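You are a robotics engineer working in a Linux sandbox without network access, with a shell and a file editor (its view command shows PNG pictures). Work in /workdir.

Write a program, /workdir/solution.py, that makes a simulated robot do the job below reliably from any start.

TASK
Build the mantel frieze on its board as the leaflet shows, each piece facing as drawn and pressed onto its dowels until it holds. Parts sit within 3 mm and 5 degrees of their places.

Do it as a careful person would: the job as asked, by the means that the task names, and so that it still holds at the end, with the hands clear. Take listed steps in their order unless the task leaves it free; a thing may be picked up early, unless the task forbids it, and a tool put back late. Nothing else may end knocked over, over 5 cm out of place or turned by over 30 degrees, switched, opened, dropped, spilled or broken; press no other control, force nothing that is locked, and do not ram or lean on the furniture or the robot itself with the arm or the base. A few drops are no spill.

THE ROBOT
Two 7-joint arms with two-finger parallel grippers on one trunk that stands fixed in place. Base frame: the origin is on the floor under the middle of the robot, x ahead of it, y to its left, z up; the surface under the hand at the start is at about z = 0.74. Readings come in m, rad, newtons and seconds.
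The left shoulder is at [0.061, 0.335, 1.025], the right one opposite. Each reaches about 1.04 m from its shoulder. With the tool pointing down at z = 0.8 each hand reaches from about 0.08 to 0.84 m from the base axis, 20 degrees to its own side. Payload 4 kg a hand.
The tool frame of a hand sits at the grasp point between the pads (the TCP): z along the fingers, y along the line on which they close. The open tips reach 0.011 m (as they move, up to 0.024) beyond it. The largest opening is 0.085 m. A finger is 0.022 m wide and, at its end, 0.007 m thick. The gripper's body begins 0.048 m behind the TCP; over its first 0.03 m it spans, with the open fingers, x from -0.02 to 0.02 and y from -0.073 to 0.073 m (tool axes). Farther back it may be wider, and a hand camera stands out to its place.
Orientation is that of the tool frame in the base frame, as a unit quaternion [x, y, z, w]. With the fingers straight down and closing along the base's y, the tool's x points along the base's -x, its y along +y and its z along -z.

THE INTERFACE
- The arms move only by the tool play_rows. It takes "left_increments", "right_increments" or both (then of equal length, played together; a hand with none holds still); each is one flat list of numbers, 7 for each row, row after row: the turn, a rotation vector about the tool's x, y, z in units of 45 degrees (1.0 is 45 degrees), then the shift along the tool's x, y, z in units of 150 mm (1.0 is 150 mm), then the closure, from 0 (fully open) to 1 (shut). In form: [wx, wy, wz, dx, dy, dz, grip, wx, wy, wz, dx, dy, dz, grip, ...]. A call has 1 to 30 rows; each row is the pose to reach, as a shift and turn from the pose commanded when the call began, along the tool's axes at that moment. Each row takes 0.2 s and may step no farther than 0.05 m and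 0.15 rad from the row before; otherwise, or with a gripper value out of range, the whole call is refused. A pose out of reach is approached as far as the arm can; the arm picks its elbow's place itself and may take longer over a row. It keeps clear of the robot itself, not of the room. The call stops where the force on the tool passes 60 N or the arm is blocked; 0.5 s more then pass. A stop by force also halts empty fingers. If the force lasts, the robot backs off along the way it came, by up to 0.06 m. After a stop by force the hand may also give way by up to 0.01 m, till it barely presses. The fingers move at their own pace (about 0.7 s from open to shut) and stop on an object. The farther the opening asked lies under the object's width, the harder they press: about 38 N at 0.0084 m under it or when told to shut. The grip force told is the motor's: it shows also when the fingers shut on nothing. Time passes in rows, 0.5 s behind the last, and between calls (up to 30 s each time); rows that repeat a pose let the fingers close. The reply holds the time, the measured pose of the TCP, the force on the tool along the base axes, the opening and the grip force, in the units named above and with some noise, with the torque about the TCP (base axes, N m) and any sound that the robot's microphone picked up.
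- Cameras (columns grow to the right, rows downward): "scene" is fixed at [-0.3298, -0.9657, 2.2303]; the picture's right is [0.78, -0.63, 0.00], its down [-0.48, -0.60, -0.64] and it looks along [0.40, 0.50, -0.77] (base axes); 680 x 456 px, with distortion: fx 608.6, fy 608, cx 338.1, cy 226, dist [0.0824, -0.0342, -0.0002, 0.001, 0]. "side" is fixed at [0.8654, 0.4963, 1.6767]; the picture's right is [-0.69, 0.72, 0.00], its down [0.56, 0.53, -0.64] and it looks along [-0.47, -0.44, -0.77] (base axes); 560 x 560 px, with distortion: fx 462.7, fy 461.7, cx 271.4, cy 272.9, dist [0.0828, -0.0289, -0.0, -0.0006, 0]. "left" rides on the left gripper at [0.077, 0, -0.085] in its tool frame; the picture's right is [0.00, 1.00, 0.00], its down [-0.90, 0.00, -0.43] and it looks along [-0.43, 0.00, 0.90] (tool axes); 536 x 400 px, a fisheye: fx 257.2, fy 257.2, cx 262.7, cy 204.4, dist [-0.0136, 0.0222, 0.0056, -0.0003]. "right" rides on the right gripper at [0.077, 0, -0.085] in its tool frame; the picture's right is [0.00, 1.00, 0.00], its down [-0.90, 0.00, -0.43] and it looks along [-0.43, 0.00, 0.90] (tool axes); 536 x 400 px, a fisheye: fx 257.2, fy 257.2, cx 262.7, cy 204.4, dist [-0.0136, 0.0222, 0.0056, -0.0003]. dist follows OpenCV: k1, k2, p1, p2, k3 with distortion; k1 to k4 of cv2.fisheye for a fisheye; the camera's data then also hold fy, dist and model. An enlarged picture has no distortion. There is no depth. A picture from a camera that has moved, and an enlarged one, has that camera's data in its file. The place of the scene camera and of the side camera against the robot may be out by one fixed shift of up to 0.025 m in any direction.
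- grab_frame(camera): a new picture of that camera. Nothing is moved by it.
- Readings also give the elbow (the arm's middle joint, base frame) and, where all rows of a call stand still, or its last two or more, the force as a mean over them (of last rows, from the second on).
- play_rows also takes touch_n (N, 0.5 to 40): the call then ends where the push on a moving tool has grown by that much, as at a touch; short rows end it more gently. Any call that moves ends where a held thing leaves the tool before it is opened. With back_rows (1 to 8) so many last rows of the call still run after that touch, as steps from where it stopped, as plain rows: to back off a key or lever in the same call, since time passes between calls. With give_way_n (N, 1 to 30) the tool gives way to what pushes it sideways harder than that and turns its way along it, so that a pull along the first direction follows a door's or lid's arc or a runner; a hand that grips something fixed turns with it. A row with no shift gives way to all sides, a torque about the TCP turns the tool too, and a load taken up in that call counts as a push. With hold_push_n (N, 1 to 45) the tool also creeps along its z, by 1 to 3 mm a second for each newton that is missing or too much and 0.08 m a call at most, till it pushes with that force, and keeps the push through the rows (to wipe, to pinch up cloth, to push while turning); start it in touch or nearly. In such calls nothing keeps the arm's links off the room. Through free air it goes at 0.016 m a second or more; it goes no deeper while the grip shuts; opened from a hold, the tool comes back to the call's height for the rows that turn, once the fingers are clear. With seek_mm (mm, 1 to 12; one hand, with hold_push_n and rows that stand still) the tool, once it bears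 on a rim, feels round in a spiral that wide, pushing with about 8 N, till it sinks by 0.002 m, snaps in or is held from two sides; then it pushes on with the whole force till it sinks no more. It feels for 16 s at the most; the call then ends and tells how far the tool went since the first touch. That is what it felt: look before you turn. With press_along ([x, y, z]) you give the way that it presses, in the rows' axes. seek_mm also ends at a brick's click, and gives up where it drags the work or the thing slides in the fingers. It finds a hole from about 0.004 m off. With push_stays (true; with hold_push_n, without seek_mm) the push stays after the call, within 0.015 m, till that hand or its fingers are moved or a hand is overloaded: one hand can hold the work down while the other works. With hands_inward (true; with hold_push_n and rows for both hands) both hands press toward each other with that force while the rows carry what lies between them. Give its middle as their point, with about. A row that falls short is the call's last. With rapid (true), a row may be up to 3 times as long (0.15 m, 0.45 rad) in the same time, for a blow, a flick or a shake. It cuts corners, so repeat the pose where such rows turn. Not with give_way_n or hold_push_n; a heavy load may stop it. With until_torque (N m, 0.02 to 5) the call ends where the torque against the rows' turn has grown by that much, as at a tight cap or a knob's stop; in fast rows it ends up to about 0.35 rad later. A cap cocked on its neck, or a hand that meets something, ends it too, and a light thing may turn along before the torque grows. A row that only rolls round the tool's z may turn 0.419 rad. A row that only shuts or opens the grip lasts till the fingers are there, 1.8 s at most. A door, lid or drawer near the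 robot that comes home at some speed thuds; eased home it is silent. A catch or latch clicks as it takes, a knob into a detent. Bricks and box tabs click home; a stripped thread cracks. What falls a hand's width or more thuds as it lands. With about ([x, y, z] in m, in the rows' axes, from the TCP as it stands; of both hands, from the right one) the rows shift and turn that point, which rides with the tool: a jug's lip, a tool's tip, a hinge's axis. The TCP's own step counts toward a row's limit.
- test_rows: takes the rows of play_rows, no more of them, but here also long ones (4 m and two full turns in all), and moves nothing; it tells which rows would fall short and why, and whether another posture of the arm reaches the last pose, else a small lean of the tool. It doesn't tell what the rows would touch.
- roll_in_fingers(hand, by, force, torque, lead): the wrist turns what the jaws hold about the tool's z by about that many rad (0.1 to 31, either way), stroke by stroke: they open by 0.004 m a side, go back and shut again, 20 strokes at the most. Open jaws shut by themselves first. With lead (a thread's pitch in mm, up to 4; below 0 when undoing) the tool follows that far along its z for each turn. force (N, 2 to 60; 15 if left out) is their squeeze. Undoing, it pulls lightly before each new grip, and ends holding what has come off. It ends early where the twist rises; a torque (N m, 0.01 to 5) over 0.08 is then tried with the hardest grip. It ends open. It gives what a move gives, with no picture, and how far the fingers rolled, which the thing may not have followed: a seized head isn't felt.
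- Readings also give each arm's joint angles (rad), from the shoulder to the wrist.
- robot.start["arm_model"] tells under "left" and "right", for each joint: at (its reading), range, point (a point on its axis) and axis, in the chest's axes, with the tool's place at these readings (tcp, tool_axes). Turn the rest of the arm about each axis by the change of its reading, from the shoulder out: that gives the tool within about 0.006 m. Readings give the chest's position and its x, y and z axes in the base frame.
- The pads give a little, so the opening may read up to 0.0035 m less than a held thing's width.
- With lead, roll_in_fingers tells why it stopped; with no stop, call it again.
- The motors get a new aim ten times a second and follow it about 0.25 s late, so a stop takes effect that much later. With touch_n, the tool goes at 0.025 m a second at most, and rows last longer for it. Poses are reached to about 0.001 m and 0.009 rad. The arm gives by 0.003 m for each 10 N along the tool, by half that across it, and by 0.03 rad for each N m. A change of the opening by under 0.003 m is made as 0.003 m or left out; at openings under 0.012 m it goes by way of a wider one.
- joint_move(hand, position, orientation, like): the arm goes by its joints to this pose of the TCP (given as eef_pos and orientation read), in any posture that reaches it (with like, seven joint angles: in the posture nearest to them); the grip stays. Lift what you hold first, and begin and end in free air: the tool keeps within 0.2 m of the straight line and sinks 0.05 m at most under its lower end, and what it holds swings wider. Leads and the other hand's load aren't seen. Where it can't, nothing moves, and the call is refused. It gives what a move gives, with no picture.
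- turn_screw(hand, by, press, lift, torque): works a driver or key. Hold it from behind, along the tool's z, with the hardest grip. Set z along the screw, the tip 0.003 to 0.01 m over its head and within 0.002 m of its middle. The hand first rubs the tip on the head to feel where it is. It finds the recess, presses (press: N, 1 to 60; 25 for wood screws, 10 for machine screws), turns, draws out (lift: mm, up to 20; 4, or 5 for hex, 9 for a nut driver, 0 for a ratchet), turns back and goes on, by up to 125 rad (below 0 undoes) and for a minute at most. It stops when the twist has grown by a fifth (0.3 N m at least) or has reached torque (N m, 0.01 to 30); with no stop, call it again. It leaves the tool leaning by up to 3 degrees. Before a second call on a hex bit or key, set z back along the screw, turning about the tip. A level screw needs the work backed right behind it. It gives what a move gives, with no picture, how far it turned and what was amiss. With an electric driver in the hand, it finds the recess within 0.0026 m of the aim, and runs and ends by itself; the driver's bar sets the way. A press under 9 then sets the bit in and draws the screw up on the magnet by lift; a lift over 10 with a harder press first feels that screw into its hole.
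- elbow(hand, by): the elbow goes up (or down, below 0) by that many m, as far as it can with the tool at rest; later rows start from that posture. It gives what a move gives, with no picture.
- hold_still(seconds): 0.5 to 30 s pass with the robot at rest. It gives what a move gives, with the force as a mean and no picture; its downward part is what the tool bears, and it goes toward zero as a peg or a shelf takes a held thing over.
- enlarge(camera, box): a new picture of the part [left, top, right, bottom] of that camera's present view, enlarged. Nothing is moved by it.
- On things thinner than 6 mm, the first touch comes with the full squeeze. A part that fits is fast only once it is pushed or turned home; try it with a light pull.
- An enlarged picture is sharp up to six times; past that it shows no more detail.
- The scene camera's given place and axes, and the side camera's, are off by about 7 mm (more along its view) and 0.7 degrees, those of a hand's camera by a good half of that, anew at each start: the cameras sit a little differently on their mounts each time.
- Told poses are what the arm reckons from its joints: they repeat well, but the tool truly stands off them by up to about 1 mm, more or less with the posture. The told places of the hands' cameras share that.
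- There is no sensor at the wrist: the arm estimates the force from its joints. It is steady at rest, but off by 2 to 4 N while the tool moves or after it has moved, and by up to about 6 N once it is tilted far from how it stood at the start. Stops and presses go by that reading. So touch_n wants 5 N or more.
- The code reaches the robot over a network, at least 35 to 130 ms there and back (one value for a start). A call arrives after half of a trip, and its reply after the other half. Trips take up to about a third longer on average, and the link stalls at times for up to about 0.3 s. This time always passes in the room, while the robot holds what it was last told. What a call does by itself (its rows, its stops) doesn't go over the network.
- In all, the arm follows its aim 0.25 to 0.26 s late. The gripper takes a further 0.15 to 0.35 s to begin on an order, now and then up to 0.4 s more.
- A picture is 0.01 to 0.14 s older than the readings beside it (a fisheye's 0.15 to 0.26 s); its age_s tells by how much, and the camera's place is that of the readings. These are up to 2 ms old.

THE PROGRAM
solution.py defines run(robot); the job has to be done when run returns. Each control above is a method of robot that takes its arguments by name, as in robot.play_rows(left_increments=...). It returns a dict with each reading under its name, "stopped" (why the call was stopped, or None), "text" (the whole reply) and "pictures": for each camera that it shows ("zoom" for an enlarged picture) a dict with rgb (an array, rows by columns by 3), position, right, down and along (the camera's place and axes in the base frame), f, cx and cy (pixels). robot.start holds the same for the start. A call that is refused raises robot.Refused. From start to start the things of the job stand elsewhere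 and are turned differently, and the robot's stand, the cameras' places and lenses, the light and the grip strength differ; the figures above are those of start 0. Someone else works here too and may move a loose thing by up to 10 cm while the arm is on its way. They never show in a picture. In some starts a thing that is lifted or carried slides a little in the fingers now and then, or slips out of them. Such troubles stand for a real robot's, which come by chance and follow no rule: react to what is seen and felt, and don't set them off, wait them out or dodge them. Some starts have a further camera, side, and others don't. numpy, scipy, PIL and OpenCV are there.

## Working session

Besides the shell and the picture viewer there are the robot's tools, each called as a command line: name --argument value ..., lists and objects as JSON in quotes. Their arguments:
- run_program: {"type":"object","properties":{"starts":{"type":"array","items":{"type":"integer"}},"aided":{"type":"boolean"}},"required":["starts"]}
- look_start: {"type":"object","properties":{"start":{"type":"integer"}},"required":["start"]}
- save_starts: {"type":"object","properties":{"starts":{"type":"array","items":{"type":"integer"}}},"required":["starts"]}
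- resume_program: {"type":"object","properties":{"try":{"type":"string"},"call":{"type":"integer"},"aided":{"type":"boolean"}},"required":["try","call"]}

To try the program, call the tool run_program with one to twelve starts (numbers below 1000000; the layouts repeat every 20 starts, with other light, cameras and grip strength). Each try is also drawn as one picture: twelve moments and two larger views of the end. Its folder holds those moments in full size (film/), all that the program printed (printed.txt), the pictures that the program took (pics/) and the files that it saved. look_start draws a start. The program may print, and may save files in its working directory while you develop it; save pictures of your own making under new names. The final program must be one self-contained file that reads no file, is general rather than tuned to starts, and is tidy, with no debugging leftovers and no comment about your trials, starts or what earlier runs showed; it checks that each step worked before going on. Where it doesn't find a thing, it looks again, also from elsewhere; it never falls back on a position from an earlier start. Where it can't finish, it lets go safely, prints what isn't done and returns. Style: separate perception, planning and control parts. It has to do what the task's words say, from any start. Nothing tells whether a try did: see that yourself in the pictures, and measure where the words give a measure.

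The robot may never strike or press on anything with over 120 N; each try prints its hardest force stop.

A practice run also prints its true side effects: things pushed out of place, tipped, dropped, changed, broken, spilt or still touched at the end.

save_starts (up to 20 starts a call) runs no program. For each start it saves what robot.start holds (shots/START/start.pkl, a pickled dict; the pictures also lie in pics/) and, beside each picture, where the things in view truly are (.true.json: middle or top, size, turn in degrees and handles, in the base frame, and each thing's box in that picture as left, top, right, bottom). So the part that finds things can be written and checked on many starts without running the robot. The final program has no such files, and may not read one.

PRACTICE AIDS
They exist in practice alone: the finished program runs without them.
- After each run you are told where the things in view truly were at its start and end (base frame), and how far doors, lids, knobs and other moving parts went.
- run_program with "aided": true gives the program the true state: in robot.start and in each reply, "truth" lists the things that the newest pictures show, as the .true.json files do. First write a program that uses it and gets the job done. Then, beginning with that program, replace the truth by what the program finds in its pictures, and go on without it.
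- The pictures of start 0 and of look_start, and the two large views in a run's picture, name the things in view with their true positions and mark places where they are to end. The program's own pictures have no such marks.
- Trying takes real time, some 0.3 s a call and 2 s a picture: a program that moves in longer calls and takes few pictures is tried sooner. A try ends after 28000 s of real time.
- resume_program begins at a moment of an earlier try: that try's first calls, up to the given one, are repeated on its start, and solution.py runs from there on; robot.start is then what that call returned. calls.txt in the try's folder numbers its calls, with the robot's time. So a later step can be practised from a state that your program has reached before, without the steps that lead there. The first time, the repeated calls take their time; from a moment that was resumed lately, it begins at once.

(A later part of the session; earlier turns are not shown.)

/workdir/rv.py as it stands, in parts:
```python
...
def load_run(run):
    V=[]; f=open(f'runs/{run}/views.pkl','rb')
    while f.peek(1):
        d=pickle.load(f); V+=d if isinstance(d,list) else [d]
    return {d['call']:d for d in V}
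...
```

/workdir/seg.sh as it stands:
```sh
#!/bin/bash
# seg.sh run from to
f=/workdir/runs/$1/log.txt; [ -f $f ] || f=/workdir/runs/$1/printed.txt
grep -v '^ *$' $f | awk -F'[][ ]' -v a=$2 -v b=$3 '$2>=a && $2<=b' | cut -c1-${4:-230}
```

run_program --starts '[151,152,153,154,155,156,157,158,159,160,161,162]'

```text
start 151: the program ran to its end; ended at 1498 s after 762 calls; force stops 0; side effects: none; picture: runs/054_start151/film.png
truly, at the start (base frame, m): grooved block middle [0.393, 0.506, 0.748], turned 54.0 degrees; grooved block middle [0.491, 0.285, 0.748], turned 118.0 degrees; grooved block middle [0.843, 0.28, 0.748], turned -3.0 degrees; grooved block middle [0.728, 0.441, 0.748], turned -179.0 degrees; round rosette middle [0.532, 0.465, 0.747], turned -150.0 degrees; round rosette middle [0.47, 0.366, 0.747], turned 88.0 degrees; round rosette middle [0.377, 0.335, 0.747], turned 80.0 degrees; dark flat band middle [0.386, 0.024, 0.751], turned 90.0 degrees; toothed strip middle [0.649, -0.371, 0.748], turned 86.0 degrees; toothed strip middle [0.61, -0.294, 0.748], turned 140.0 degrees; toothed strip middle [0.549, -0.375, 0.748], turned 133.0 degrees; toothed strip middle [0.722, -0.369, 0.748], turned -118.0 degrees; rounded moulding middle [0.416, 0.0, 0.753], turned -90.0 degrees; tall block middle [0.706, -0.262, 0.747], turned 42.0 degrees; tall block middle [0.836, -0.324, 0.747], turned 24.0 degrees; tall block middle [0.423, -0.516, 0.747], turned 89.0 degrees
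truly, at the end (base frame, m): grooved block middle [0.602, -0.06, 0.767], turned -90.0 degrees; grooved block middle [0.602, 0.18, 0.767], turned -90.0 degrees; grooved block middle [0.602, -0.18, 0.767], turned -90.0 degrees; grooved block middle [0.602, 0.06, 0.767], turned -90.0 degrees; round rosette middle [0.602, 0.12, 0.765], turned -179.0 degrees; round rosette middle [0.602, 0.0, 0.765], turned 55.0 degrees; round rosette middle [0.602, -0.12, 0.765], turned 83.0 degrees; dark flat band middle [0.559, 0.0, 0.769], turned 90.0 degrees; toothed strip middle [0.54, -0.06, 0.766], turned -91.0 degrees; toothed strip middle [0.54, 0.06, 0.766], turned -90.0 degrees; toothed strip middle [0.54, 0.18, 0.766], turned -90.0 degrees; toothed strip middle [0.54, -0.18, 0.766], turned -90.0 degrees; rounded moulding middle [0.646, 0.0, 0.771], turned -90.0 degrees; tall block middle [0.661, -0.18, 0.775], turned 90.0 degrees; tall block middle [0.661, 0.18, 0.775], turned 90.0 degrees; tall block middle [0.661, 0.06, 0.775], turned -90.0 degrees
1259s END 18 hold; ['4324041', (163, 'redo 0'), (230, 'redo 0'), (615, 'redo -0'), (655, 'right hand did not get to its pose'), 'OK'] slides [] stuck [160, 227, 341, 392, 612]

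start 152: the program ran to its end; ended at 1350 s after 713 calls; force stops 0; side effects: none; picture: runs/054_start152/film.png
truly, at the start (base frame, m): grooved block middle [0.494, 0.369, 0.748], turned 14.0 degrees; grooved block middle [0.462, 0.284, 0.748], turned 100.0 degrees; grooved block middle [0.549, 0.494, 0.748], turned 8.0 degrees; grooved block middle [0.643, 0.313, 0.748], turned 23.0 degrees; round rosette middle [0.422, 0.46, 0.747], turned 81.0 degrees; round rosette middle [0.39, 0.372, 0.747], turned -17.0 degrees; round rosette middle [0.671, 0.421, 0.747], turned 148.0 degrees; dark flat band middle [0.31, 0.024, 0.751], turned -92.0 degrees; toothed strip middle [0.553, -0.381, 0.748], turned -41.0 degrees; toothed strip middle [0.369, -0.499, 0.748], turned 96.0 degrees; toothed strip middle [0.473, -0.364, 0.748], turned 90.0 degrees; toothed strip middle [0.414, -0.292, 0.748], turned 141.0 degrees; rounded moulding middle [0.368, 0.018, 0.753], turned -93.0 degrees; tall block middle [0.345, -0.394, 0.747], turned -143.0 degrees; tall block middle [0.505, -0.287, 0.747], turned -91.0 degrees; tall block middle [0.475, -0.51, 0.747], turned -178.0 degrees
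truly, at the end (base frame, m): grooved block middle [0.552, -0.06, 0.767], turned -90.0 degrees; grooved block middle [0.552, 0.18, 0.767], turned -90.0 degrees; grooved block middle [0.552, 0.06, 0.767], turned -90.0 degrees; grooved block middle [0.552, -0.18, 0.767], turned -90.0 degrees; round rosette middle [0.552, 0.0, 0.765], turned 47.0 degrees; round rosette middle [0.552, -0.12, 0.765], turned -45.0 degrees; round rosette middle [0.552, 0.12, 0.765], turned 123.0 degrees; dark flat band middle [0.51, 0.0, 0.769], turned -90.0 degrees; toothed strip middle [0.49, -0.18, 0.766], turned -90.0 degrees; toothed strip middle [0.49, -0.06, 0.766], turned -90.0 degrees; toothed strip middle [0.49, 0.06, 0.766], turned -90.0 degrees; toothed strip middle [0.49, 0.18, 0.766], turned -90.0 degrees; rounded moulding middle [0.596, 0.0, 0.771], turned -90.0 degrees; tall block middle [0.611, 0.18, 0.775], turned -90.0 degrees; tall block middle [0.611, -0.18, 0.775], turned -90.0 degrees; tall block middle [0.611, 0.06, 0.775], turned -90.0 degrees
1131s END 18 hold; ['4314141', (595, 'redo 0'), 'OK'] slides [224, 525] stuck [132, 223, 252, 392, 411, 451, 592]

start 153: the program ran to its end; ended at 1472 s after 778 calls; force stops 0; side effects: none; picture: runs/054_start153/film.png
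truly, at the start (base frame, m): grooved block middle [0.428, 0.442, 0.748], turned 136.0 degrees; grooved block middle [0.805, 0.234, 0.748], turned 103.0 degrees; grooved block middle [0.609, 0.426, 0.748], turned 30.0 degrees; grooved block middle [0.614, 0.254, 0.748], turned 1.0 degrees; round rosette middle [0.447, 0.258, 0.747], turned 58.0 degrees; round rosette middle [0.419, 0.345, 0.747], turned 113.0 degrees; round rosette middle [0.519, 0.349, 0.747], turned 128.0 degrees; dark flat band middle [0.353, -0.074, 0.751], turned -87.0 degrees; toothed strip middle [0.376, -0.503, 0.748], turned -139.0 degrees; toothed strip middle [0.613, -0.467, 0.748], turned 66.0 degrees; toothed strip middle [0.714, -0.39, 0.748], turned 108.0 degrees; toothed strip middle [0.491, -0.362, 0.748], turned 130.0 degrees; rounded moulding middle [0.415, -0.053, 0.753], turned -88.0 degrees; tall block middle [0.571, -0.364, 0.747], turned -78.0 degrees; tall block middle [0.371, -0.387, 0.747], turned 97.0 degrees; tall block middle [0.801, -0.298, 0.747], turned 115.0 degrees
truly, at the end (base frame, m): grooved block middle [0.602, -0.11, 0.767], turned -90.0 degrees; grooved block middle [0.602, -0.23, 0.767], turned -90.0 degrees; grooved block middle [0.602, 0.13, 0.767], turned -90.0 degrees; grooved block middle [0.602, 0.01, 0.767], turned -90.0 degrees; round rosette middle [0.602, -0.17, 0.765], turned 31.0 degrees; round rosette middle [0.602, 0.07, 0.765], turned 107.0 degrees; round rosette middle [0.602, -0.05, 0.765], turned 104.0 degrees; dark flat band middle [0.559, -0.05, 0.769], turned -90.0 degrees; toothed strip middle [0.54, -0.23, 0.766], turned -90.0 degrees; toothed strip middle [0.54, 0.01, 0.766], turned -90.0 degrees; toothed strip middle [0.54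, -0.11, 0.766], turned -90.0 degrees; toothed strip middle [0.54, 0.13, 0.766], turned -90.0 degrees; rounded moulding middle [0.646, -0.05, 0.771], turned -90.0 degrees; tall block middle [0.661, -0.11, 0.775], turned -90.0 degrees; tall block middle [0.661, -0.23, 0.775], turned 90.0 degrees; tall block middle [0.661, 0.13, 0.775], turned 90.0 degrees
1288s END 18 hold; ['4314141', 'OK'] slides [617] stuck [441, 474]

start 154: the program ran to its end; ended at 1375 s after 744 calls; force stops 0; side effects: none; picture: runs/054_start154/film.png
truly, at the start (base frame, m): grooved block middle [0.438, 0.385, 0.748], turned 138.0 degrees; grooved block middle [0.559, 0.31, 0.748], turned 55.0 degrees; grooved block middle [0.659, 0.352, 0.748], turned 177.0 degrees; grooved block middle [0.823, 0.257, 0.748], turned 116.0 degrees; round rosette middle [0.376, 0.502, 0.747], turned -74.0 degrees; round rosette middle [0.467, 0.257, 0.747], turned 161.0 degrees; round rosette middle [0.495, 0.491, 0.747], turned 42.0 degrees; dark flat band middle [0.366, 0.008, 0.751], turned -92.0 degrees; toothed strip middle [0.516, -0.332, 0.748], turned -13.0 degrees; toothed strip middle [0.541, -0.394, 0.748], turned -89.0 degrees; toothed strip middle [0.614, -0.291, 0.748], turned 104.0 degrees; toothed strip middle [0.656, -0.459, 0.748], turned -162.0 degrees; rounded moulding middle [0.407, -0.008, 0.753], turned -90.0 degrees; tall block middle [0.366, -0.409, 0.747], turned 21.0 degrees; tall block middle [0.826, -0.277, 0.747], turned -10.0 degrees; tall block middle [0.702, -0.322, 0.747], turned -78.0 degrees
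truly, at the end (base frame, m): grooved block middle [0.602, -0.18, 0.767], turned -90.0 degrees; grooved block middle [0.602, -0.06, 0.767], turned -90.0 degrees; grooved block middle [0.602, 0.18, 0.767], turned -90.0 degrees; grooved block middle [0.602, 0.06, 0.767], turned -90.0 degrees; round rosette middle [0.602, 0.0, 0.765], turned -103.0 degrees; round rosette middle [0.602, -0.12, 0.765], turned 133.0 degrees; round rosette middle [0.602, 0.12, 0.765], turned 13.0 degrees; dark flat band middle [0.559, 0.0, 0.769], turned -90.0 degrees; toothed strip middle [0.54, -0.18, 0.766], turned -90.0 degrees; toothed strip middle [0.54, -0.06, 0.766], turned -90.0 degrees; toothed strip middle [0.54, 0.06, 0.766], turned -90.0 degrees; toothed strip middle [0.54, 0.18, 0.766], turned -90.0 degrees; rounded moulding middle [0.646, 0.0, 0.771], turned -90.0 degrees; tall block middle [0.661, 0.18, 0.775], turned 90.0 degrees; tall block middle [0.661, 0.06, 0.775], turned 90.0 degrees; tall block middle [0.661, -0.18, 0.775], turned -90.0 degrees
1227s END 18 hold; ['4324041', (76, 'redo 0'), (591, 'drag'), 'OK'] slides [459] stuck [73, 307, 340, 367, 577, 679]

start 155: the program ran to its end; ended at 1385 s after 719 calls; force stops 0; side effects: none; picture: runs/054_start155/film.png
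truly, at the start (base frame, m): grooved block middle [0.427, 0.287, 0.748], turned -168.0 degrees; grooved block middle [0.513, 0.23, 0.748], turned -19.0 degrees; grooved block middle [0.761, 0.262, 0.748], turned 118.0 degrees; grooved block middle [0.659, 0.232, 0.748], turned -84.0 degrees; round rosette middle [0.563, 0.42, 0.747], turned 168.0 degrees; round rosette middle [0.674, 0.318, 0.747], turned -106.0 degrees; round rosette middle [0.529, 0.342, 0.747], turned -60.0 degrees; dark flat band middle [0.352, -0.076, 0.751], turned -88.0 degrees; toothed strip middle [0.484, -0.396, 0.748], turned 81.0 degrees; toothed strip middle [0.371, -0.43, 0.748], turned -178.0 degrees; toothed strip middle [0.467, -0.491, 0.748], turned 11.0 degrees; toothed strip middle [0.629, -0.338, 0.748], turned 28.0 degrees; rounded moulding middle [0.414, -0.082, 0.753], turned -92.0 degrees; tall block middle [0.702, -0.538, 0.747], turned -178.0 degrees; tall block middle [0.378, -0.372, 0.747], turned 62.0 degrees; tall block middle [0.734, 0.016, 0.757], turned 96.0 degrees
truly, at the end (base frame, m): grooved block middle [0.602, 0.13, 0.767], turned -90.0 degrees; grooved block middle [0.602, 0.01, 0.767], turned -90.0 degrees; grooved block middle [0.602, -0.23, 0.767], turned -90.0 degrees; grooved block middle [0.602, -0.11, 0.767], turned -90.0 degrees; round rosette middle [0.602, -0.17, 0.765], turned 134.0 degrees; round rosette middle [0.602, -0.05, 0.765], turned -135.0 degrees; round rosette middle [0.602, 0.07, 0.765], turned -91.0 degrees; dark flat band middle [0.559, -0.05, 0.769], turned -90.0 degrees; toothed strip middle [0.54, 0.13, 0.766], turned -90.0 degrees; toothed strip middle [0.54, 0.01, 0.766], turned -90.0 degrees; toothed strip middle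 [0.54, -0.23, 0.766], turned -90.0 degrees; toothed strip middle [0.54, -0.11, 0.766], turned -90.0 degrees; rounded moulding middle [0.646, -0.05, 0.771], turned -90.0 degrees; tall block middle [0.661, 0.01, 0.775], turned 90.0 degrees; tall block middle [0.661, -0.11, 0.775], turned -90.0 degrees; tall block middle [0.661, 0.13, 0.775], turned 90.0 degrees
1212s END 18 hold; ['4324041', (153, 'grooved block slipped out'), (216, 'redo -0'), (385, 'redo -0'), (393, 'redo -0'), (458, 'redo -0'), (637, 'redo -0'), 'OK'] slides [] stuck [213, 382, 390, 455, 462, 634, 660]

start 156: the program ran to its end; ended at 1696 s after 899 calls; force stops 0; side effects: none; picture: runs/054_start156/film.png
truly, at the start (base frame, m): grooved block middle [0.535, 0.411, 0.748], turned -34.0 degrees; grooved block middle [0.811, 0.474, 0.748], turned 82.0 degrees; grooved block middle [0.574, 0.606, 0.748], turned 56.0 degrees; grooved block middle [0.701, 0.501, 0.748], turned 19.0 degrees; round rosette middle [0.364, 0.488, 0.747], turned 141.0 degrees; round rosette middle [0.53, 0.501, 0.747], turned -112.0 degrees; round rosette middle [0.463, 0.624, 0.747], turned -37.0 degrees; dark flat band middle [0.377, 0.108, 0.751], turned -92.0 degrees; toothed strip middle [0.47, -0.207, 0.748], turned 101.0 degrees; toothed strip middle [0.38, -0.193, 0.748], turned -148.0 degrees; toothed strip middle [0.566, -0.199, 0.748], turned 167.0 degrees; toothed strip middle [0.507, -0.281, 0.748], turned -50.0 degrees; rounded moulding middle [0.416, 0.1, 0.753], turned -90.0 degrees; tall block middle [0.388, -0.336, 0.747], turned -175.0 degrees; tall block middle [0.607, -0.345, 0.747], turned 158.0 degrees; tall block middle [0.746, -0.163, 0.747], turned 58.0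 degrees
truly, at the end (base frame, m): grooved block middle [0.602, 0.04, 0.767], turned -90.0 degrees; grooved block middle [0.602, 0.28, 0.767], turned -90.0 degrees; grooved block middle [0.601, -0.08, 0.767], turned -90.0 degrees; grooved block middle [0.602, 0.16, 0.767], turned -90.0 degrees; round rosette middle [0.602, 0.22, 0.765], turned 139.0 degrees; round rosette middle [0.602, 0.1, 0.765], turned -148.0 degrees; round rosette middle [0.601, -0.02, 0.765], turned -101.0 degrees; dark flat band middle [0.559, 0.1, 0.769], turned -90.0 degrees; toothed strip middle [0.54, 0.16, 0.766], turned -90.0 degrees; toothed strip middle [0.54, 0.28, 0.766], turned -90.0 degrees; toothed strip middle [0.54, 0.04, 0.766], turned -90.0 degrees; toothed strip middle [0.54, -0.08, 0.766], turned -90.0 degrees; rounded moulding middle [0.645, 0.1, 0.771], turned -90.0 degrees; tall block middle [0.661, 0.16, 0.775], turned 90.0 degrees; tall block middle [0.661, 0.04, 0.775], turned -90.0 degrees; tall block middle [0.661, 0.28, 0.775], turned -90.0 degrees
1365s END 18 hold; ['4324041', (91, 'grooved block slipped out'), (136, 'grooved block slipped out'), (244, 'rosette slipped out'), (365, 'toothed strip slipped out'), (599, 'redo -1'), (607, 'redo -1'), (615, 'redo -0'), (623, 'redo -0'), (623, 'tall block does not go onto its dowels'), 'OK'] slides [588] stuck [223, 395, 455, 596, 604, 612, 620, 722, 783]

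start 157: the program ran to its end; ended at 1496 s after 811 calls; force stops 0; side effects: none; picture: runs/054_start157/film.png
truly, at the start (base frame, m): grooved block middle [0.481, 0.3, 0.748], turned -166.0 degrees; grooved block middle [0.59, 0.264, 0.748], turned 46.0 degrees; grooved block middle [0.688, 0.339, 0.748], turned -99.0 degrees; grooved block middle [0.605, 0.428, 0.748], turned -172.0 degrees; round rosette middle [0.771, 0.281, 0.747], turned -77.0 degrees; round rosette middle [0.524, 0.383, 0.747], turned -23.0 degrees; round rosette middle [0.441, 0.429, 0.747], turned -177.0 degrees; dark flat band middle [0.416, -0.123, 0.751], turned -95.0 degrees; toothed strip middle [0.817, -0.331, 0.748], turned 20.0 degrees; toothed strip middle [0.604, -0.326, 0.748], turned -10.0 degrees; toothed strip middle [0.73, -0.507, 0.748], turned 48.0 degrees; toothed strip middle [0.65, -0.454, 0.748], turned -57.0 degrees; rounded moulding middle [0.467, 0.014, 0.753], turned -90.0 degrees; tall block middle [0.444, -0.428, 0.747], turned -105.0 degrees; tall block middle [0.53, -0.315, 0.747], turned 60.0 degrees; tall block middle [0.728, -0.288, 0.757], turned -1.0 degrees
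truly, at the end (base frame, m): grooved block middle [0.652, 0.13, 0.767], turned -90.0 degrees; grooved block middle [0.652, 0.01, 0.767], turned -90.0 degrees; grooved block middle [0.652, -0.23, 0.767], turned -90.0 degrees; grooved block middle [0.652, -0.11, 0.767], turned -90.0 degrees; round rosette middle [0.652, -0.05, 0.765], turned -104.0 degrees; round rosette middle [0.652, 0.07, 0.765], turned -56.0 degrees; round rosette middle [0.652, -0.17, 0.765], turned -153.0 degrees; dark flat band middle [0.609, -0.05, 0.769], turned -90.0 degrees; toothed strip middle [0.59, 0.13, 0.766], turned -90.0 degrees; toothed strip middle [0.59, -0.23, 0.766], turned -90.0 degrees; toothed strip middle [0.59, 0.01, 0.766], turned -90.0 degrees; toothed strip middle [0.59, -0.11, 0.766], turned -90.0 degrees; rounded moulding middle [0.696, -0.05, 0.771], turned -90.0 degrees; tall block middle [0.711, 0.13, 0.775], turned -90.0 degrees; tall block middle [0.711, -0.23, 0.775], turned -90.0 degrees; tall block middle [0.711, 0.01, 0.775], turned 90.0 degrees
1254s END 18 hold; ['4314141', (152, 'grooved block slipped out'), (382, 'redo -0'), (390, 'redo -0'), (474, 'redo -0'), (481, 'redo -0'), (748, 'cornice slipped out'), 'OK'] slides [620] stuck [350, 379, 387, 394, 471, 478]

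start 158: the program ran to its end; ended at 1453 s after 731 calls; force stops 0; side effects: none; picture: runs/054_start158/film.png
truly, at the start (base frame, m): grooved block middle [0.637, 0.295, 0.748], turned 64.0 degrees; grooved block middle [0.429, 0.251, 0.748], turned 165.0 degrees; grooved block middle [0.655, 0.466, 0.748], turned -84.0 degrees; grooved block middle [0.434, 0.436, 0.748], turned 121.0 degrees; round rosette middle [0.751, 0.243, 0.747], turned -145.0 degrees; round rosette middle [0.393, 0.349, 0.747], turned -119.0 degrees; round rosette middle [0.578, 0.386, 0.747], turned 16.0 degrees; dark flat band middle [0.379, -0.034, 0.751], turned -90.0 degrees; toothed strip middle [0.457, -0.38, 0.748], turned 8.0 degrees; toothed strip middle [0.772, -0.338, 0.748], turned -1.0 degrees; toothed strip middle [0.537, -0.355, 0.748], turned 1.0 degrees; toothed strip middle [0.681, -0.322, 0.748], turned 82.0 degrees; rounded moulding middle [0.416, -0.05, 0.753], turned -90.0 degrees; tall block middle [0.377, -0.308, 0.747], turned 82.0 degrees; tall block middle [0.56, -0.464, 0.747], turned -28.0 degrees; tall block middle [0.466, -0.542, 0.747], turned -64.0 degrees
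truly, at the end (base frame, m): grooved block middle [0.602, -0.23, 0.767], turned -90.0 degrees; grooved block middle [0.602, 0.13, 0.767], turned -90.0 degrees; grooved block middle [0.602, -0.11, 0.767], turned -90.0 degrees; grooved block middle [0.602, 0.01, 0.767], turned -90.0 degrees; round rosette middle [0.602, -0.17, 0.765], turned -163.0 degrees; round rosette middle [0.602, 0.07, 0.765], turned -118.0 degrees; round rosette middle [0.602, -0.05, 0.765], turned -14.0 degrees; dark flat band middle [0.559, -0.05, 0.769], turned -90.0 degrees; toothed strip middle [0.54, -0.23, 0.766], turned -90.0 degrees; toothed strip middle [0.54, 0.01, 0.766], turned -90.0 degrees; toothed strip middle [0.54, -0.11, 0.766], turned -90.0 degrees; toothed strip middle [0.54, 0.13, 0.766], turned -90.0 degrees; rounded moulding middle [0.646, -0.05, 0.771], turned -90.0 degrees; tall block middle [0.661, -0.11, 0.775], turned -90.0 degrees; tall block middle [0.661, 0.01, 0.775], turned -90.0 degrees; tall block middle [0.661, 0.13, 0.775], turned -90.0 degrees
1177s END 18 hold; ['4314141', (559, 'redo -0'), (578, 'tall block slipped out'), 'OK'] slides [94, 425, 645] stuck [159, 314, 343, 392, 510, 556, 562, 699]

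start 159: the program ran to its end; ended at 1490 s after 766 calls; force stops 0; side effects: none; picture: runs/054_start159/film.png
truly, at the start (base frame, m): grooved block middle [0.331, 0.515, 0.748], turned -38.0 degrees; grooved block middle [0.416, 0.393, 0.748], turned 171.0 degrees; grooved block middle [0.624, 0.59, 0.748], turned 12.0 degrees; grooved block middle [0.584, 0.423, 0.748], turned 90.0 degrees; round rosette middle [0.306, 0.389, 0.747], turned 109.0 degrees; round rosette middle [0.462, 0.604, 0.747], turned 1.0 degrees; round rosette middle [0.732, 0.389, 0.747], turned 85.0 degrees; dark flat band middle [0.304, 0.11, 0.751], turned -90.0 degrees; toothed strip middle [0.505, -0.407, 0.748], turned 42.0 degrees; toothed strip middle [0.38, -0.211, 0.748], turned -70.0 degrees; toothed strip middle [0.615, -0.323, 0.748], turned -157.0 degrees; toothed strip middle [0.419, -0.345, 0.748], turned 47.0 degrees; rounded moulding middle [0.366, 0.1, 0.753], turned -90.0 degrees; tall block middle [0.31, -0.18, 0.747], turned -101.0 degrees; tall block middle [0.494, -0.21, 0.747], turned 179.0 degrees; tall block middle [0.692, -0.409, 0.747], turned 88.0 degrees
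truly, at the end (base frame, m): grooved block middle [0.552, -0.081, 0.767], turned -90.0 degrees; grooved block middle [0.552, 0.279, 0.767], turned -90.0 degrees; grooved block middle [0.552, 0.159, 0.767], turned -90.0 degrees; grooved block middle [0.552, 0.039, 0.767], turned -90.0 degrees; round rosette middle [0.552, 0.099, 0.765], turned 45.0 degrees; round rosette middle [0.552, -0.021, 0.765], turned -57.0 degrees; round rosette middle [0.552, 0.219, 0.765], turned 55.0 degrees; dark flat band middle [0.509, 0.099, 0.769], turned -90.0 degrees; toothed strip middle [0.49, 0.159, 0.766], turned -90.0 degrees; toothed strip middle [0.49, -0.081, 0.766], turned -90.0 degrees; toothed strip middle [0.491, 0.279, 0.766], turned -90.0 degrees; toothed strip middle [0.49, 0.039, 0.766], turned -90.0 degrees; rounded moulding middle [0.596, 0.099, 0.771], turned -90.0 degrees; tall block middle [0.611, 0.039, 0.775], turned -90.0 degrees; tall block middle [0.611, -0.081, 0.775], turned 90.0 degrees; tall block middle [0.611, 0.159, 0.775], turned -90.0 degrees
1204s END 18 hold; ['4314141', (379, 'redo 0'), 'OK'] slides [471, 569] stuck [345, 376, 413, 481, 590]

start 160: the program ran to its end; ended at 2439 s after 1207 calls; force stops 0; side effects: none; picture: runs/054_start160/film.png
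truly, at the start (base frame, m): grooved block middle [0.431, 0.452, 0.748], turned 136.0 degrees; grooved block middle [0.504, 0.3, 0.748], turned -140.0 degrees; grooved block middle [0.604, 0.337, 0.748], turned 129.0 degrees; grooved block middle [0.641, 0.247, 0.748], turned 71.0 degrees; round rosette middle [0.4, 0.275, 0.747], turned -64.0 degrees; round rosette middle [0.327, 0.229, 0.747], turned 8.0 degrees; round rosette middle [0.354, 0.353, 0.747], turned -95.0 degrees; dark flat band middle [0.314, -0.102, 0.751], turned -86.0 degrees; toothed strip middle [0.403, -0.549, 0.748], turned -167.0 degrees; toothed strip middle [0.606, -0.428, 0.748], turned 157.0 degrees; toothed strip middle [0.514, -0.381, 0.748], turned 69.0 degrees; toothed strip middle [0.509, -0.468, 0.748], turned 102.0 degrees; rounded moulding middle [0.364, -0.044, 0.753], turned -89.0 degrees; tall block middle [0.71, -0.381, 0.747], turned 68.0 degrees; tall block middle [0.415, -0.344, 0.747], turned 162.0 degrees; tall block middle [0.403, -0.448, 0.747], turned -140.0 degrees
truly, at the end (base frame, m): grooved block middle [0.552, -0.231, 0.767], turned -90.0 degrees; grooved block middle [0.551, 0.009, 0.767], turned -90.0 degrees; grooved block middle [0.551, 0.129, 0.767], turned -90.0 degrees; grooved block middle [0.552, -0.111, 0.767], turned -90.0 degrees; round rosette middle [0.551, 0.069, 0.765], turned -62.0 degrees; round rosette middle [0.552, -0.171, 0.765], turned -21.0 degrees; round rosette middle [0.551, -0.051, 0.765], turned -127.0 degrees; dark flat band middle [0.509, -0.051, 0.769], turned -90.0 degrees; toothed strip middle [0.49, -0.231, 0.766], turned -90.0 degrees; toothed strip middle [0.49, -0.111, 0.766], turned -89.0 degrees; toothed strip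 middle [0.489, 0.129, 0.766], turned -90.0 degrees; toothed strip middle [0.49, 0.009, 0.766], turned -90.0 degrees; rounded moulding middle [0.595, -0.05, 0.771], turned -90.0 degrees; tall block middle [0.622, -0.254, 0.775], turned 90.0 degrees; tall block middle [0.611, 0.01, 0.775], turned -90.0 degrees; tall block middle [0.61, 0.13, 0.775], turned -90.0 degrees
1914s END 17 hold; ['4324041', (299, 'redo 0'), (531, 'redo -0'), (642, 'redo 1'), (747, 'cornice met something on its way down to dowels'), (776, 'cornice met something on its way down to dowels'), (808, 'cornice met something on its way down to dowels'), (836, 'cornice met something on its way down to dowels'), (864, 'cornice met something on its way down to dowels'), (894, 'cornice met something on its way down to dowels'), (924, 'cornice met something on its way down to dowels'), (955, 'cornice met something on its way down to dowels'), (986, 'cornice met something on its way down to dowels'), (1014, 'cornice met something on its way down to dowels'), (1044, 'cornice met something on its way down to dowels'), (1075, 'cornice met something on its way down to dowels'), (1106, 'cornice met something on its way down to dowels'), (1138, 'cornice met something on its way down to dowels'), (1166, 'cornice met something on its way down to dowels'), (1198, 'cornice met something on its way down to dowels'), (1198, 'GIVEUP', 'cornice met something on its way down to dowels')] slides [633, 640, 642] stuck [294, 528]

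start 161: the program ran to its end; ended at 1481 s after 739 calls; force stops 0; side effects: none; picture: runs/054_start161/film.png
truly, at the start (base frame, m): grooved block middle [0.501, 0.645, 0.748], turned -91.0 degrees; grooved block middle [0.55, 0.392, 0.748], turned -90.0 degrees; grooved block middle [0.738, 0.544, 0.748], turned 102.0 degrees; grooved block middle [0.745, 0.384, 0.748], turned -132.0 degrees; round rosette middle [0.409, 0.365, 0.747], turned 1.0 degrees; round rosette middle [0.654, 0.441, 0.747], turned -125.0 degrees; round rosette middle [0.6, 0.576, 0.747], turned 9.0 degrees; dark flat band middle [0.36, 0.075, 0.751], turned -89.0 degrees; toothed strip middle [0.581, -0.319, 0.748], turned 64.0 degrees; toothed strip middle [0.7, -0.191, 0.748], turned -123.0 degrees; toothed strip middle [0.427, -0.397, 0.748], turned -28.0 degrees; toothed strip middle [0.631, -0.171, 0.748], turned 6.0 degrees; rounded moulding middle [0.408, 0.08, 0.753], turned -91.0 degrees; tall block middle [0.574, -0.157, 0.747], turned -105.0 degrees; tall block middle [0.511, -0.21, 0.747], turned 176.0 degrees; tall block middle [0.503, -0.365, 0.747], turned 48.0 degrees
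truly, at the end (base frame, m): grooved block middle [0.602, -0.08, 0.767], turned -90.0 degrees; grooved block middle [0.602, 0.28, 0.767], turned -90.0 degrees; grooved block middle [0.602, 0.04, 0.767], turned -90.0 degrees; grooved block middle [0.602, 0.16, 0.767], turned -90.0 degrees; round rosette middle [0.602, -0.02, 0.765], turned 7.0 degrees; round rosette middle [0.602, 0.1, 0.765], turned -164.0 degrees; round rosette middle [0.602, 0.22, 0.765], turned -25.0 degrees; dark flat band middle [0.56, 0.1, 0.769], turned -90.0 degrees; toothed strip middle [0.54, 0.16, 0.766], turned -90.0 degrees; toothed strip middle [0.54, 0.04, 0.766], turned -90.0 degrees; toothed strip middle [0.541, 0.28, 0.766], turned -90.0 degrees; toothed strip middle [0.54, -0.08, 0.766], turned -90.0 degrees; rounded moulding middle [0.646, 0.1, 0.771], turned -90.0 degrees; tall block middle [0.661, -0.08, 0.775], turned -90.0 degrees; tall block middle [0.661, 0.28, 0.775], turned 90.0 degrees; tall block middle [0.661, 0.16, 0.775], turned -90.0 degrees
1287s END 18 hold; ['4314141', (484, 'tall block slipped out'), (594, 'tall block slipped out'), 'OK'] slides [701] stuck [100, 331, 421]

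start 162: the program ran to its end; ended at 1397 s after 716 calls; force stops 0; side effects: none; picture: runs/054_start162/film.png
truly, at the start (base frame, m): grooved block middle [0.692, 0.363, 0.748], turned -139.0 degrees; grooved block middle [0.546, 0.347, 0.748], turned -10.0 degrees; grooved block middle [0.453, 0.288, 0.748], turned -7.0 degrees; grooved block middle [0.642, 0.472, 0.748], turned 165.0 degrees; round rosette middle [0.373, 0.219, 0.747], turned 49.0 degrees; round rosette middle [0.391, 0.413, 0.747], turned 83.0 degrees; round rosette middle [0.634, 0.225, 0.747], turned 132.0 degrees; dark flat band middle [0.323, -0.085, 0.751], turned -91.0 degrees; toothed strip middle [0.625, -0.543, 0.748], turned -124.0 degrees; toothed strip middle [0.356, -0.415, 0.748], turned 88.0 degrees; toothed strip middle [0.314, -0.432, 0.748], turned 88.0 degrees; toothed strip middle [0.741, -0.344, 0.748], turned 142.0 degrees; rounded moulding middle [0.366, -0.05, 0.753], turned -90.0 degrees; tall block middle [0.497, -0.477, 0.747], turned 38.0 degrees; tall block middle [0.424, -0.366, 0.747], turned 152.0 degrees; tall block middle [0.394, -0.493, 0.747], turned 76.0 degrees
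truly, at the end (base frame, m): grooved block middle [0.552, 0.13, 0.767], turned -90.0 degrees; grooved block middle [0.552, 0.01, 0.767], turned -90.0 degrees; grooved block middle [0.551, -0.11, 0.767], turned -90.0 degrees; grooved block middle [0.551, -0.23, 0.767], turned -90.0 degrees; round rosette middle [0.552, 0.07, 0.765], turned 17.0 degrees; round rosette middle [0.551, -0.17, 0.765], turned 105.0 degrees; round rosette middle [0.551, -0.05, 0.765], turned 103.0 degrees; dark flat band middle [0.509, -0.05, 0.769], turned -90.0 degrees; toothed strip middle [0.489, -0.23, 0.766], turned -90.0 degrees; toothed strip middle [0.49, 0.01, 0.766], turned -90.0 degrees; toothed strip middle [0.49, 0.13, 0.766], turned -90.0 degrees; toothed strip middle [0.49, -0.11, 0.766], turned -90.0 degrees; rounded moulding middle [0.595, -0.05, 0.771], turned -90.0 degrees; tall block middle [0.611, -0.11, 0.775], turned 90.0 degrees; tall block middle [0.611, 0.01, 0.775], turned -90.0 degrees; tall block middle [0.611, 0.13, 0.775], turned -90.0 degrees
1142s END 18 hold; ['4314141', (575, 'redo -1'), 'OK'] slides [649] stuck [249, 572, 613, 687]
```

```bash
cd /workdir && ./seg.sh 054_start160 615 665 230; grep -n "def locate_held" -B1 -A40 src/39z_track.py; grep -n "TALL" src/20_parts.py
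```

```text
[615 1154s 964]   picked w48.0 [2.2 1.  0.1]
[618 1162s 970]   held 1.00 slide -0.3 -0.1 0.5 -0.1 -0.6 -0.3 | at 101.3 -146.1 16.8 0.2 -0.4 60.2 | 
[620 1166s 972]   release 
[622 1168s 973] == checkpoint tall block
[624 1173s 977] refresh [0, 0, 0, 0, 0, 2, 1] tall0(0.711,-0.378,60) 0.12
[624 1173s 978] MOVE tall block right w48 tilt 0/0 to [ 0.61  -0.231  0.758] slot q [0.169 0.984 0.227]
[627 1181s 983] track True 0.93 0.3 0.3 0.7 -0.0 0.0 -0.0
[631 1188s 986]   picked w48.0 [ 1.1 -0.2 -0.8]
[633 1192s 991]   held 0.59 slide -2.3 -0.1 -0.7 -0.0 -17.5 -0.1 | at -8.2 -0.6 51.8 0.2 17.4 0.0 |  B 0.3 -0.7 -0.1 -0.0 0.1 -0.1
[636 1196s 995]   held 0.58 slide -0.1 -0.1 0.3 0.1 1.2 -0.0 | at 2.5 -0.1 9.4 0.0 -1.1 0.1 |  B 0.5 -0.7 0.3 -0.0 0.0 -0.2
[639 1200s 999]   slide   788.2:0,1,7
[640 1200s 1000]   held 0.38 slide 0.2 -0.0 0.1 0.0 1.9 0.1 | at 2.6 -0.4 2.1 0.2 -1.4 0.2 |  B 0.1 -0.5 0.3 -0.0 0.0 -0.2
[640 1200s 1000]   held 0.43 slide 0.7 -0.1 15.6 0.1 -0.3 -0.0 | at 6.2 -0.3 -12.4 0.2 0.8 0.3 | 
[642 1201s 1003]   held 0.42 slide 2.4 0.3 -2.2 -0.1 -0.0 0.1 | at 6.8 -0.9 -4.5 -0.0 0.7 0.1 |  B -0.7 -0.5 0.6 -0.0 0.0 -0.2
[642 1201s 1004]   board rise 1.2
[643 1203s 1005]   release  792.6:1,-1,1
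[657 1223s 1017]   push False right tilt 0 z0 817.3  816.0:0,1,4 815.9:-2,-0,12 815.8:-4,-0,20 815.7:-5,-1,26 815.6:-6,-1,33 815.5:-8,-1,41 815.5:-7,-2,44
111-
112:def locate_held(scene, views, piece, tool, may_have_slid):
113-    """Fit a piece that lies flush between the pads, if need be from several first guesses."""
114-    def about_pads(axis, angle):
115-        return shift(z=0.012) @ turn(axis, angle) @ shift(z=-0.012)
116-
117-    held, is_long = inverse(tool) @ piece.pose, piece.kind.is_long
118-    pinched = held[:3, np.abs(held[1, :3]).argmax()]
119-    held = about_pads(EX, -np.arctan(pinched[2] / pinched[1])) @ held
120-    slides = [np.eye(4)]
121-    if may_have_slid:
122-        slides += [shift(x * MM, 0, z * MM) for x, z in ((0, 4), (0, 8), (0, 12), (0, 16), (0, 20), (0, -4),
123-                                                         (4, 0), (-4, 0), (4, 4), (-4, 4), (8, 0), (-8, 0))]
124-        slides += [about_pads(EY, angle * DEG * (0.15 if is_long else 1)) for angle in (8, -8, 16, -16)]
125-    spread = [3 * MM, 0.8 * MM, 3 * MM, *((0.002, 0.02) if is_long else (0.01, 0.06)), 0.015]
126-    blockers = scene.blockers(scene.near(piece, 0.08))
127-    fits = [fit_shape(views, piece.kind.shape, guess, spread, (10, 6, 4, 3), tool, blockers, 500)
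128-            for guess in tool @ np.array(slides) @ held]
129-    return max(fits, key=lambda fit: fit.support + 0.03 * (fit is fits[0]))
130-
131-
153:TALL = Kind("tall block", tall_block_shape(),
163:LEAFLET_ORDER = (GROOVED, ROSETTE, BAND, TOOTHED, MOULDING, TALL, CORNICE)
```

```bash
cd /workdir && python3 rv.py 054_start160 "[633,636,640,642,659,746]" 1 || python3 -c "
from rv import *
print([c for c in load_run('054_start160') if 625<c<760])"; sed -n 100,200p src/20_parts.py; sed -n 640,660p runs/054_start160/calls.txt | tr '\n' ';'
```

```text
[627, 633, 636, 640, 642, 680, 685, 694, 700, 703, 709, 712, 716, 731, 733, 736, 744, 745, 758]
        self.rests = [self.resting_on(down) for down in downs]      # upright comes first
        self.all_rests = [rest @ symmetry for rest in self.rests for symmetry in self.symmetries]
        for hole in self.holes:
            rim = ring(circle(dowel + 0.3, 16) + hole, 2, 0)
            for a, b in zip(rim, np.roll(rim, -1, 0)):
                shape.add_edge(a, b, -EZ, -EZ, True)

    def resting_on(self, down):
        """The piece's pose with this direction down and its middle over the origin of a level top."""
        tipped = tipped_onto(down)
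        return shift(*-apply(tipped, self.middle)[:2], -apply(tipped, self.hull.corners)[:, 2].min()) @ tipped

    def cover(self, place):
        """About the area of table that it covers in this pose."""
        return 0.8 * ConvexHull(apply(place, self.hull.corners)[:, :2]).volume

    def nearest_rest(self, place):
        return max(self.all_rests, key=lambda rest: rest[2, :3] @ place[2, :3])

    def settled(self, place, height):
        """The pose nearest to this one in which the piece rests on a level top at that height."""
        rest = self.nearest_rest(place)
        return shift(*apply(place, self.middle)[:2], height) @ turn(EZ, heading(place @ inverse(rest))) @ rest


QUARTER_ROUND = [(4 - 12 * np.cos(a), 14 + 12 * np.sin(a)) for a in np.arange(7) * 15 * DEG]
CORNICE_TOP = [(-15, 38), (-3, 38), (-3, 40), (0, 40), (2, 43), (9, 47), (11, 52), (15, 52)]
CORNICE_CREST = 11 * MM     # from this x on, its top is flat

GROOVED = Kind("grooved block", grooved_block_shape(),
               boxes=[((-35, -24, 0), (35, 24, 11)), ((-35, -24, 0), (35, 24, 14)),
                      ((24, -24, 0), (35, 24, 17))],
               downs=[-EZ, (-0.05, 0, 1), EY, -EY], pinches={1: 0, 0: 0.3, 2: 1.5}, crown=(0, 0, 14),
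               holes=[(-18, 0), (18, 0)], dowel=THICK_DOWEL, row=-7.7, columns=COLUMNS)
ROSETTE = Kind("rosette", rosette_shape(),
               boxes=[((-21, -7, 0), (21, 7, 10.5)), ((-19.5, -19.5, 0), (19.5, 19.5, 13.3))],
               downs=[-EZ, EZ], pinches={0: 0, 2: 1.5}, crown=(0, 0, 13.3),
               holes=[(0, 0)], dowel=THICK_DOWEL, row=-7.7, columns=(120, 0, -120), turns=12,
               is_dark=True)
BAND = Kind("dark band", strip_shape([(-7, 21), (-6, 22), (6, 22), (7, 21)]),
            boxes=[((-7, -215, 0), (7, 215, 22))],
            downs=[-EZ, EX, EZ], pinches={0: 0, 2: 0.5}, crown=(0, 0, 22),
            holes=[(0, -120), (0, 120)], dowel=THIN_DOWEL, row=-50.3, columns=(0,), turns=2, away=-1,
            is_dark=True)
TOOTHED = Kind("toothed strip", toothed_strip_shape(),
               boxes=[((-6.5, -24, 0), (6.5, 24, 16)), ((-16.5, -24, 8), (0, 24, 15))],
               downs=[-EZ, EZ, EX, EY, -EY], pinches={1: 0, 0: 1.5, 2: 1}, crown=(0, 0, 16),
               holes=[(0, -14), (0, 14)], dowel=THIN_DOWEL, row=-64.4, columns=COLUMNS, away=-1)
MOULDING = Kind("rounded moulding", strip_shape(QUARTER_ROUND + [(8, 26)]),
                boxes=[((-8, -215, 0), (8, 215, 17.5)), ((-6.5, -215, 0), (8, 215, 22)),
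                       ((-3, -215, 0), (8, 215, 26))],
                downs=[-EZ, EX, -EX], pinches={0: 0, 2: 1.5}, crown=(4.5, 0, 26),
                holes=[(0, -150), (0, 150)], dowel=THIN_DOWEL, row=36.0, columns=(0,), away=1)
TALL = Kind("tall block", tall_block_shape(),
            boxes=[((-7, -24, 0), (7, 24, 31)), ((-7, -22, 0), (7, 22, 34))],
            downs=[-EZ, EX, EZ, EY], pinches={1: 0, 0: 0.3, 2: 0.3}, crown=(0, 0, 34),
            holes=[(0, -14), (0, 14)], dowel=THIN_DOWEL, row=51.6, columns=COLUMNS, turns=2, away=1)
CORNICE = Kind("cornice", strip_shape(CORNICE_TOP),
               boxes=[((-15, -215, 0), (15, 215, 38)), ((-3, -215, 0), (15, 215, 46)),
                      ((8, -215, 0), (15, 215, 52))],
               downs=[-EZ, EX, -EX, (-14, 0, 26)], pinches={0: 0, 2: 3}, crown=(13, 0, 52),
               holes=[(0, -120), (0, 120)], dowel=THICK_DOWEL, row=74.2, columns=(0,), away=1)

LEAFLET_ORDER = (GROOVED, ROSETTE, BAND, TOOTHED, MOULDING, TALL, CORNICE)
DOWELS = np.array([(*(slot[:2, 3] / MM + hole), kind.dowel)
                   for kind in LEAFLET_ORDER for slot in kind.slots for hole in kind.holes])


def board_outline():
    shape, corners = Shape(), ring(rectangle(*BOARD_HALF), 2, 0)
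    for a, b in zip(corners, np.roll(corners, -1, 0)):
        shape.add_edge(a, b, EZ, unit(np.cross(b - a, EZ)), spacing=2.5 * MM)
    return shape


BOARD_OUTLINE = board_outline()
BOARD_BOX = np.array([(*-BOARD_HALF, -BOARD_THICKNESS), (*BOARD_HALF, 0)]) * MM
FENCE_BOXES = [BOARD_BOX + np.array([(-x, -y, 0), (x, y, FENCE_LEVEL)]) * MM
               for x, y in np.eye(2) * FENCE_WIDTH]


# The robot's trunk in the base frame, and the hand in its tool frame.

TRUNK_BOX = np.array([(-0.2, -0.42, 0.0), (0.13, 0.42, 1.6)])
MAX_OPENING = 0.0853


def finger_reach(opening):
    """How far the fingertips stand beyond the TCP: they swing on links as they close."""
    return np.sqrt(0.0575 ** 2 - (opening / 2 - 0.0055) ** 2) - 0.033


def hand_boxes(opening, slack=0.0):
    """(low, high) corners of boxes round the hand; the slack is room for the fingers to open by."""
    inner, outer, tip = opening / 2, (opening + slack) / 2, finger_reach(opening)
    fingers = [((-half_width, near, tip - back), (half_width, far, tip - front))
               for thickness, front, back, half_width in ((0.0072, 0, 0.007, 0.011),
                                                          (0.0145, 0.007, 0.038, 0.011),
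                                                          (0.0400, 0.038, 0.073, 0.019))
               for near, far in ((inner, outer + thickness), (-outer - thickness, -inner))]
    return np.array(fingers + [((-0.020, -0.073, -0.110), (0.020, 0.073, -0.048)),      # links
640 1199.8 s enlarge;641 1201.4 s play_rows;642 1201.5 s enlarge;643 1203.2 s play_rows;644 1204.5 s play_rows;645 1205.7 s play_rows;646 1206.5 s play_rows;647 1208.0 s play_rows;648 1210.4 s play_rows;649 1211.6 s play_rows;650 1213.0 s play_rows;651 1214.4 s play_rows;652 1215.8 s play_rows;653 1217.2 s play_rows;654 1218.5 s play_rows;655 1220.0 s play_rows;656 1221.2 s play_rows;657 1223.0 s play_rows;658 1225.1 s play_rows;659 1226.3 s play_rows;660 1227.7 s play_rows;Traceback (most recent call last):
  File "/workdir/rv.py", line 21, in <module>
    d=R[c]; v=view_from(d); sc=scene_from(d['state'])
      ~^^^
KeyError: 659
```

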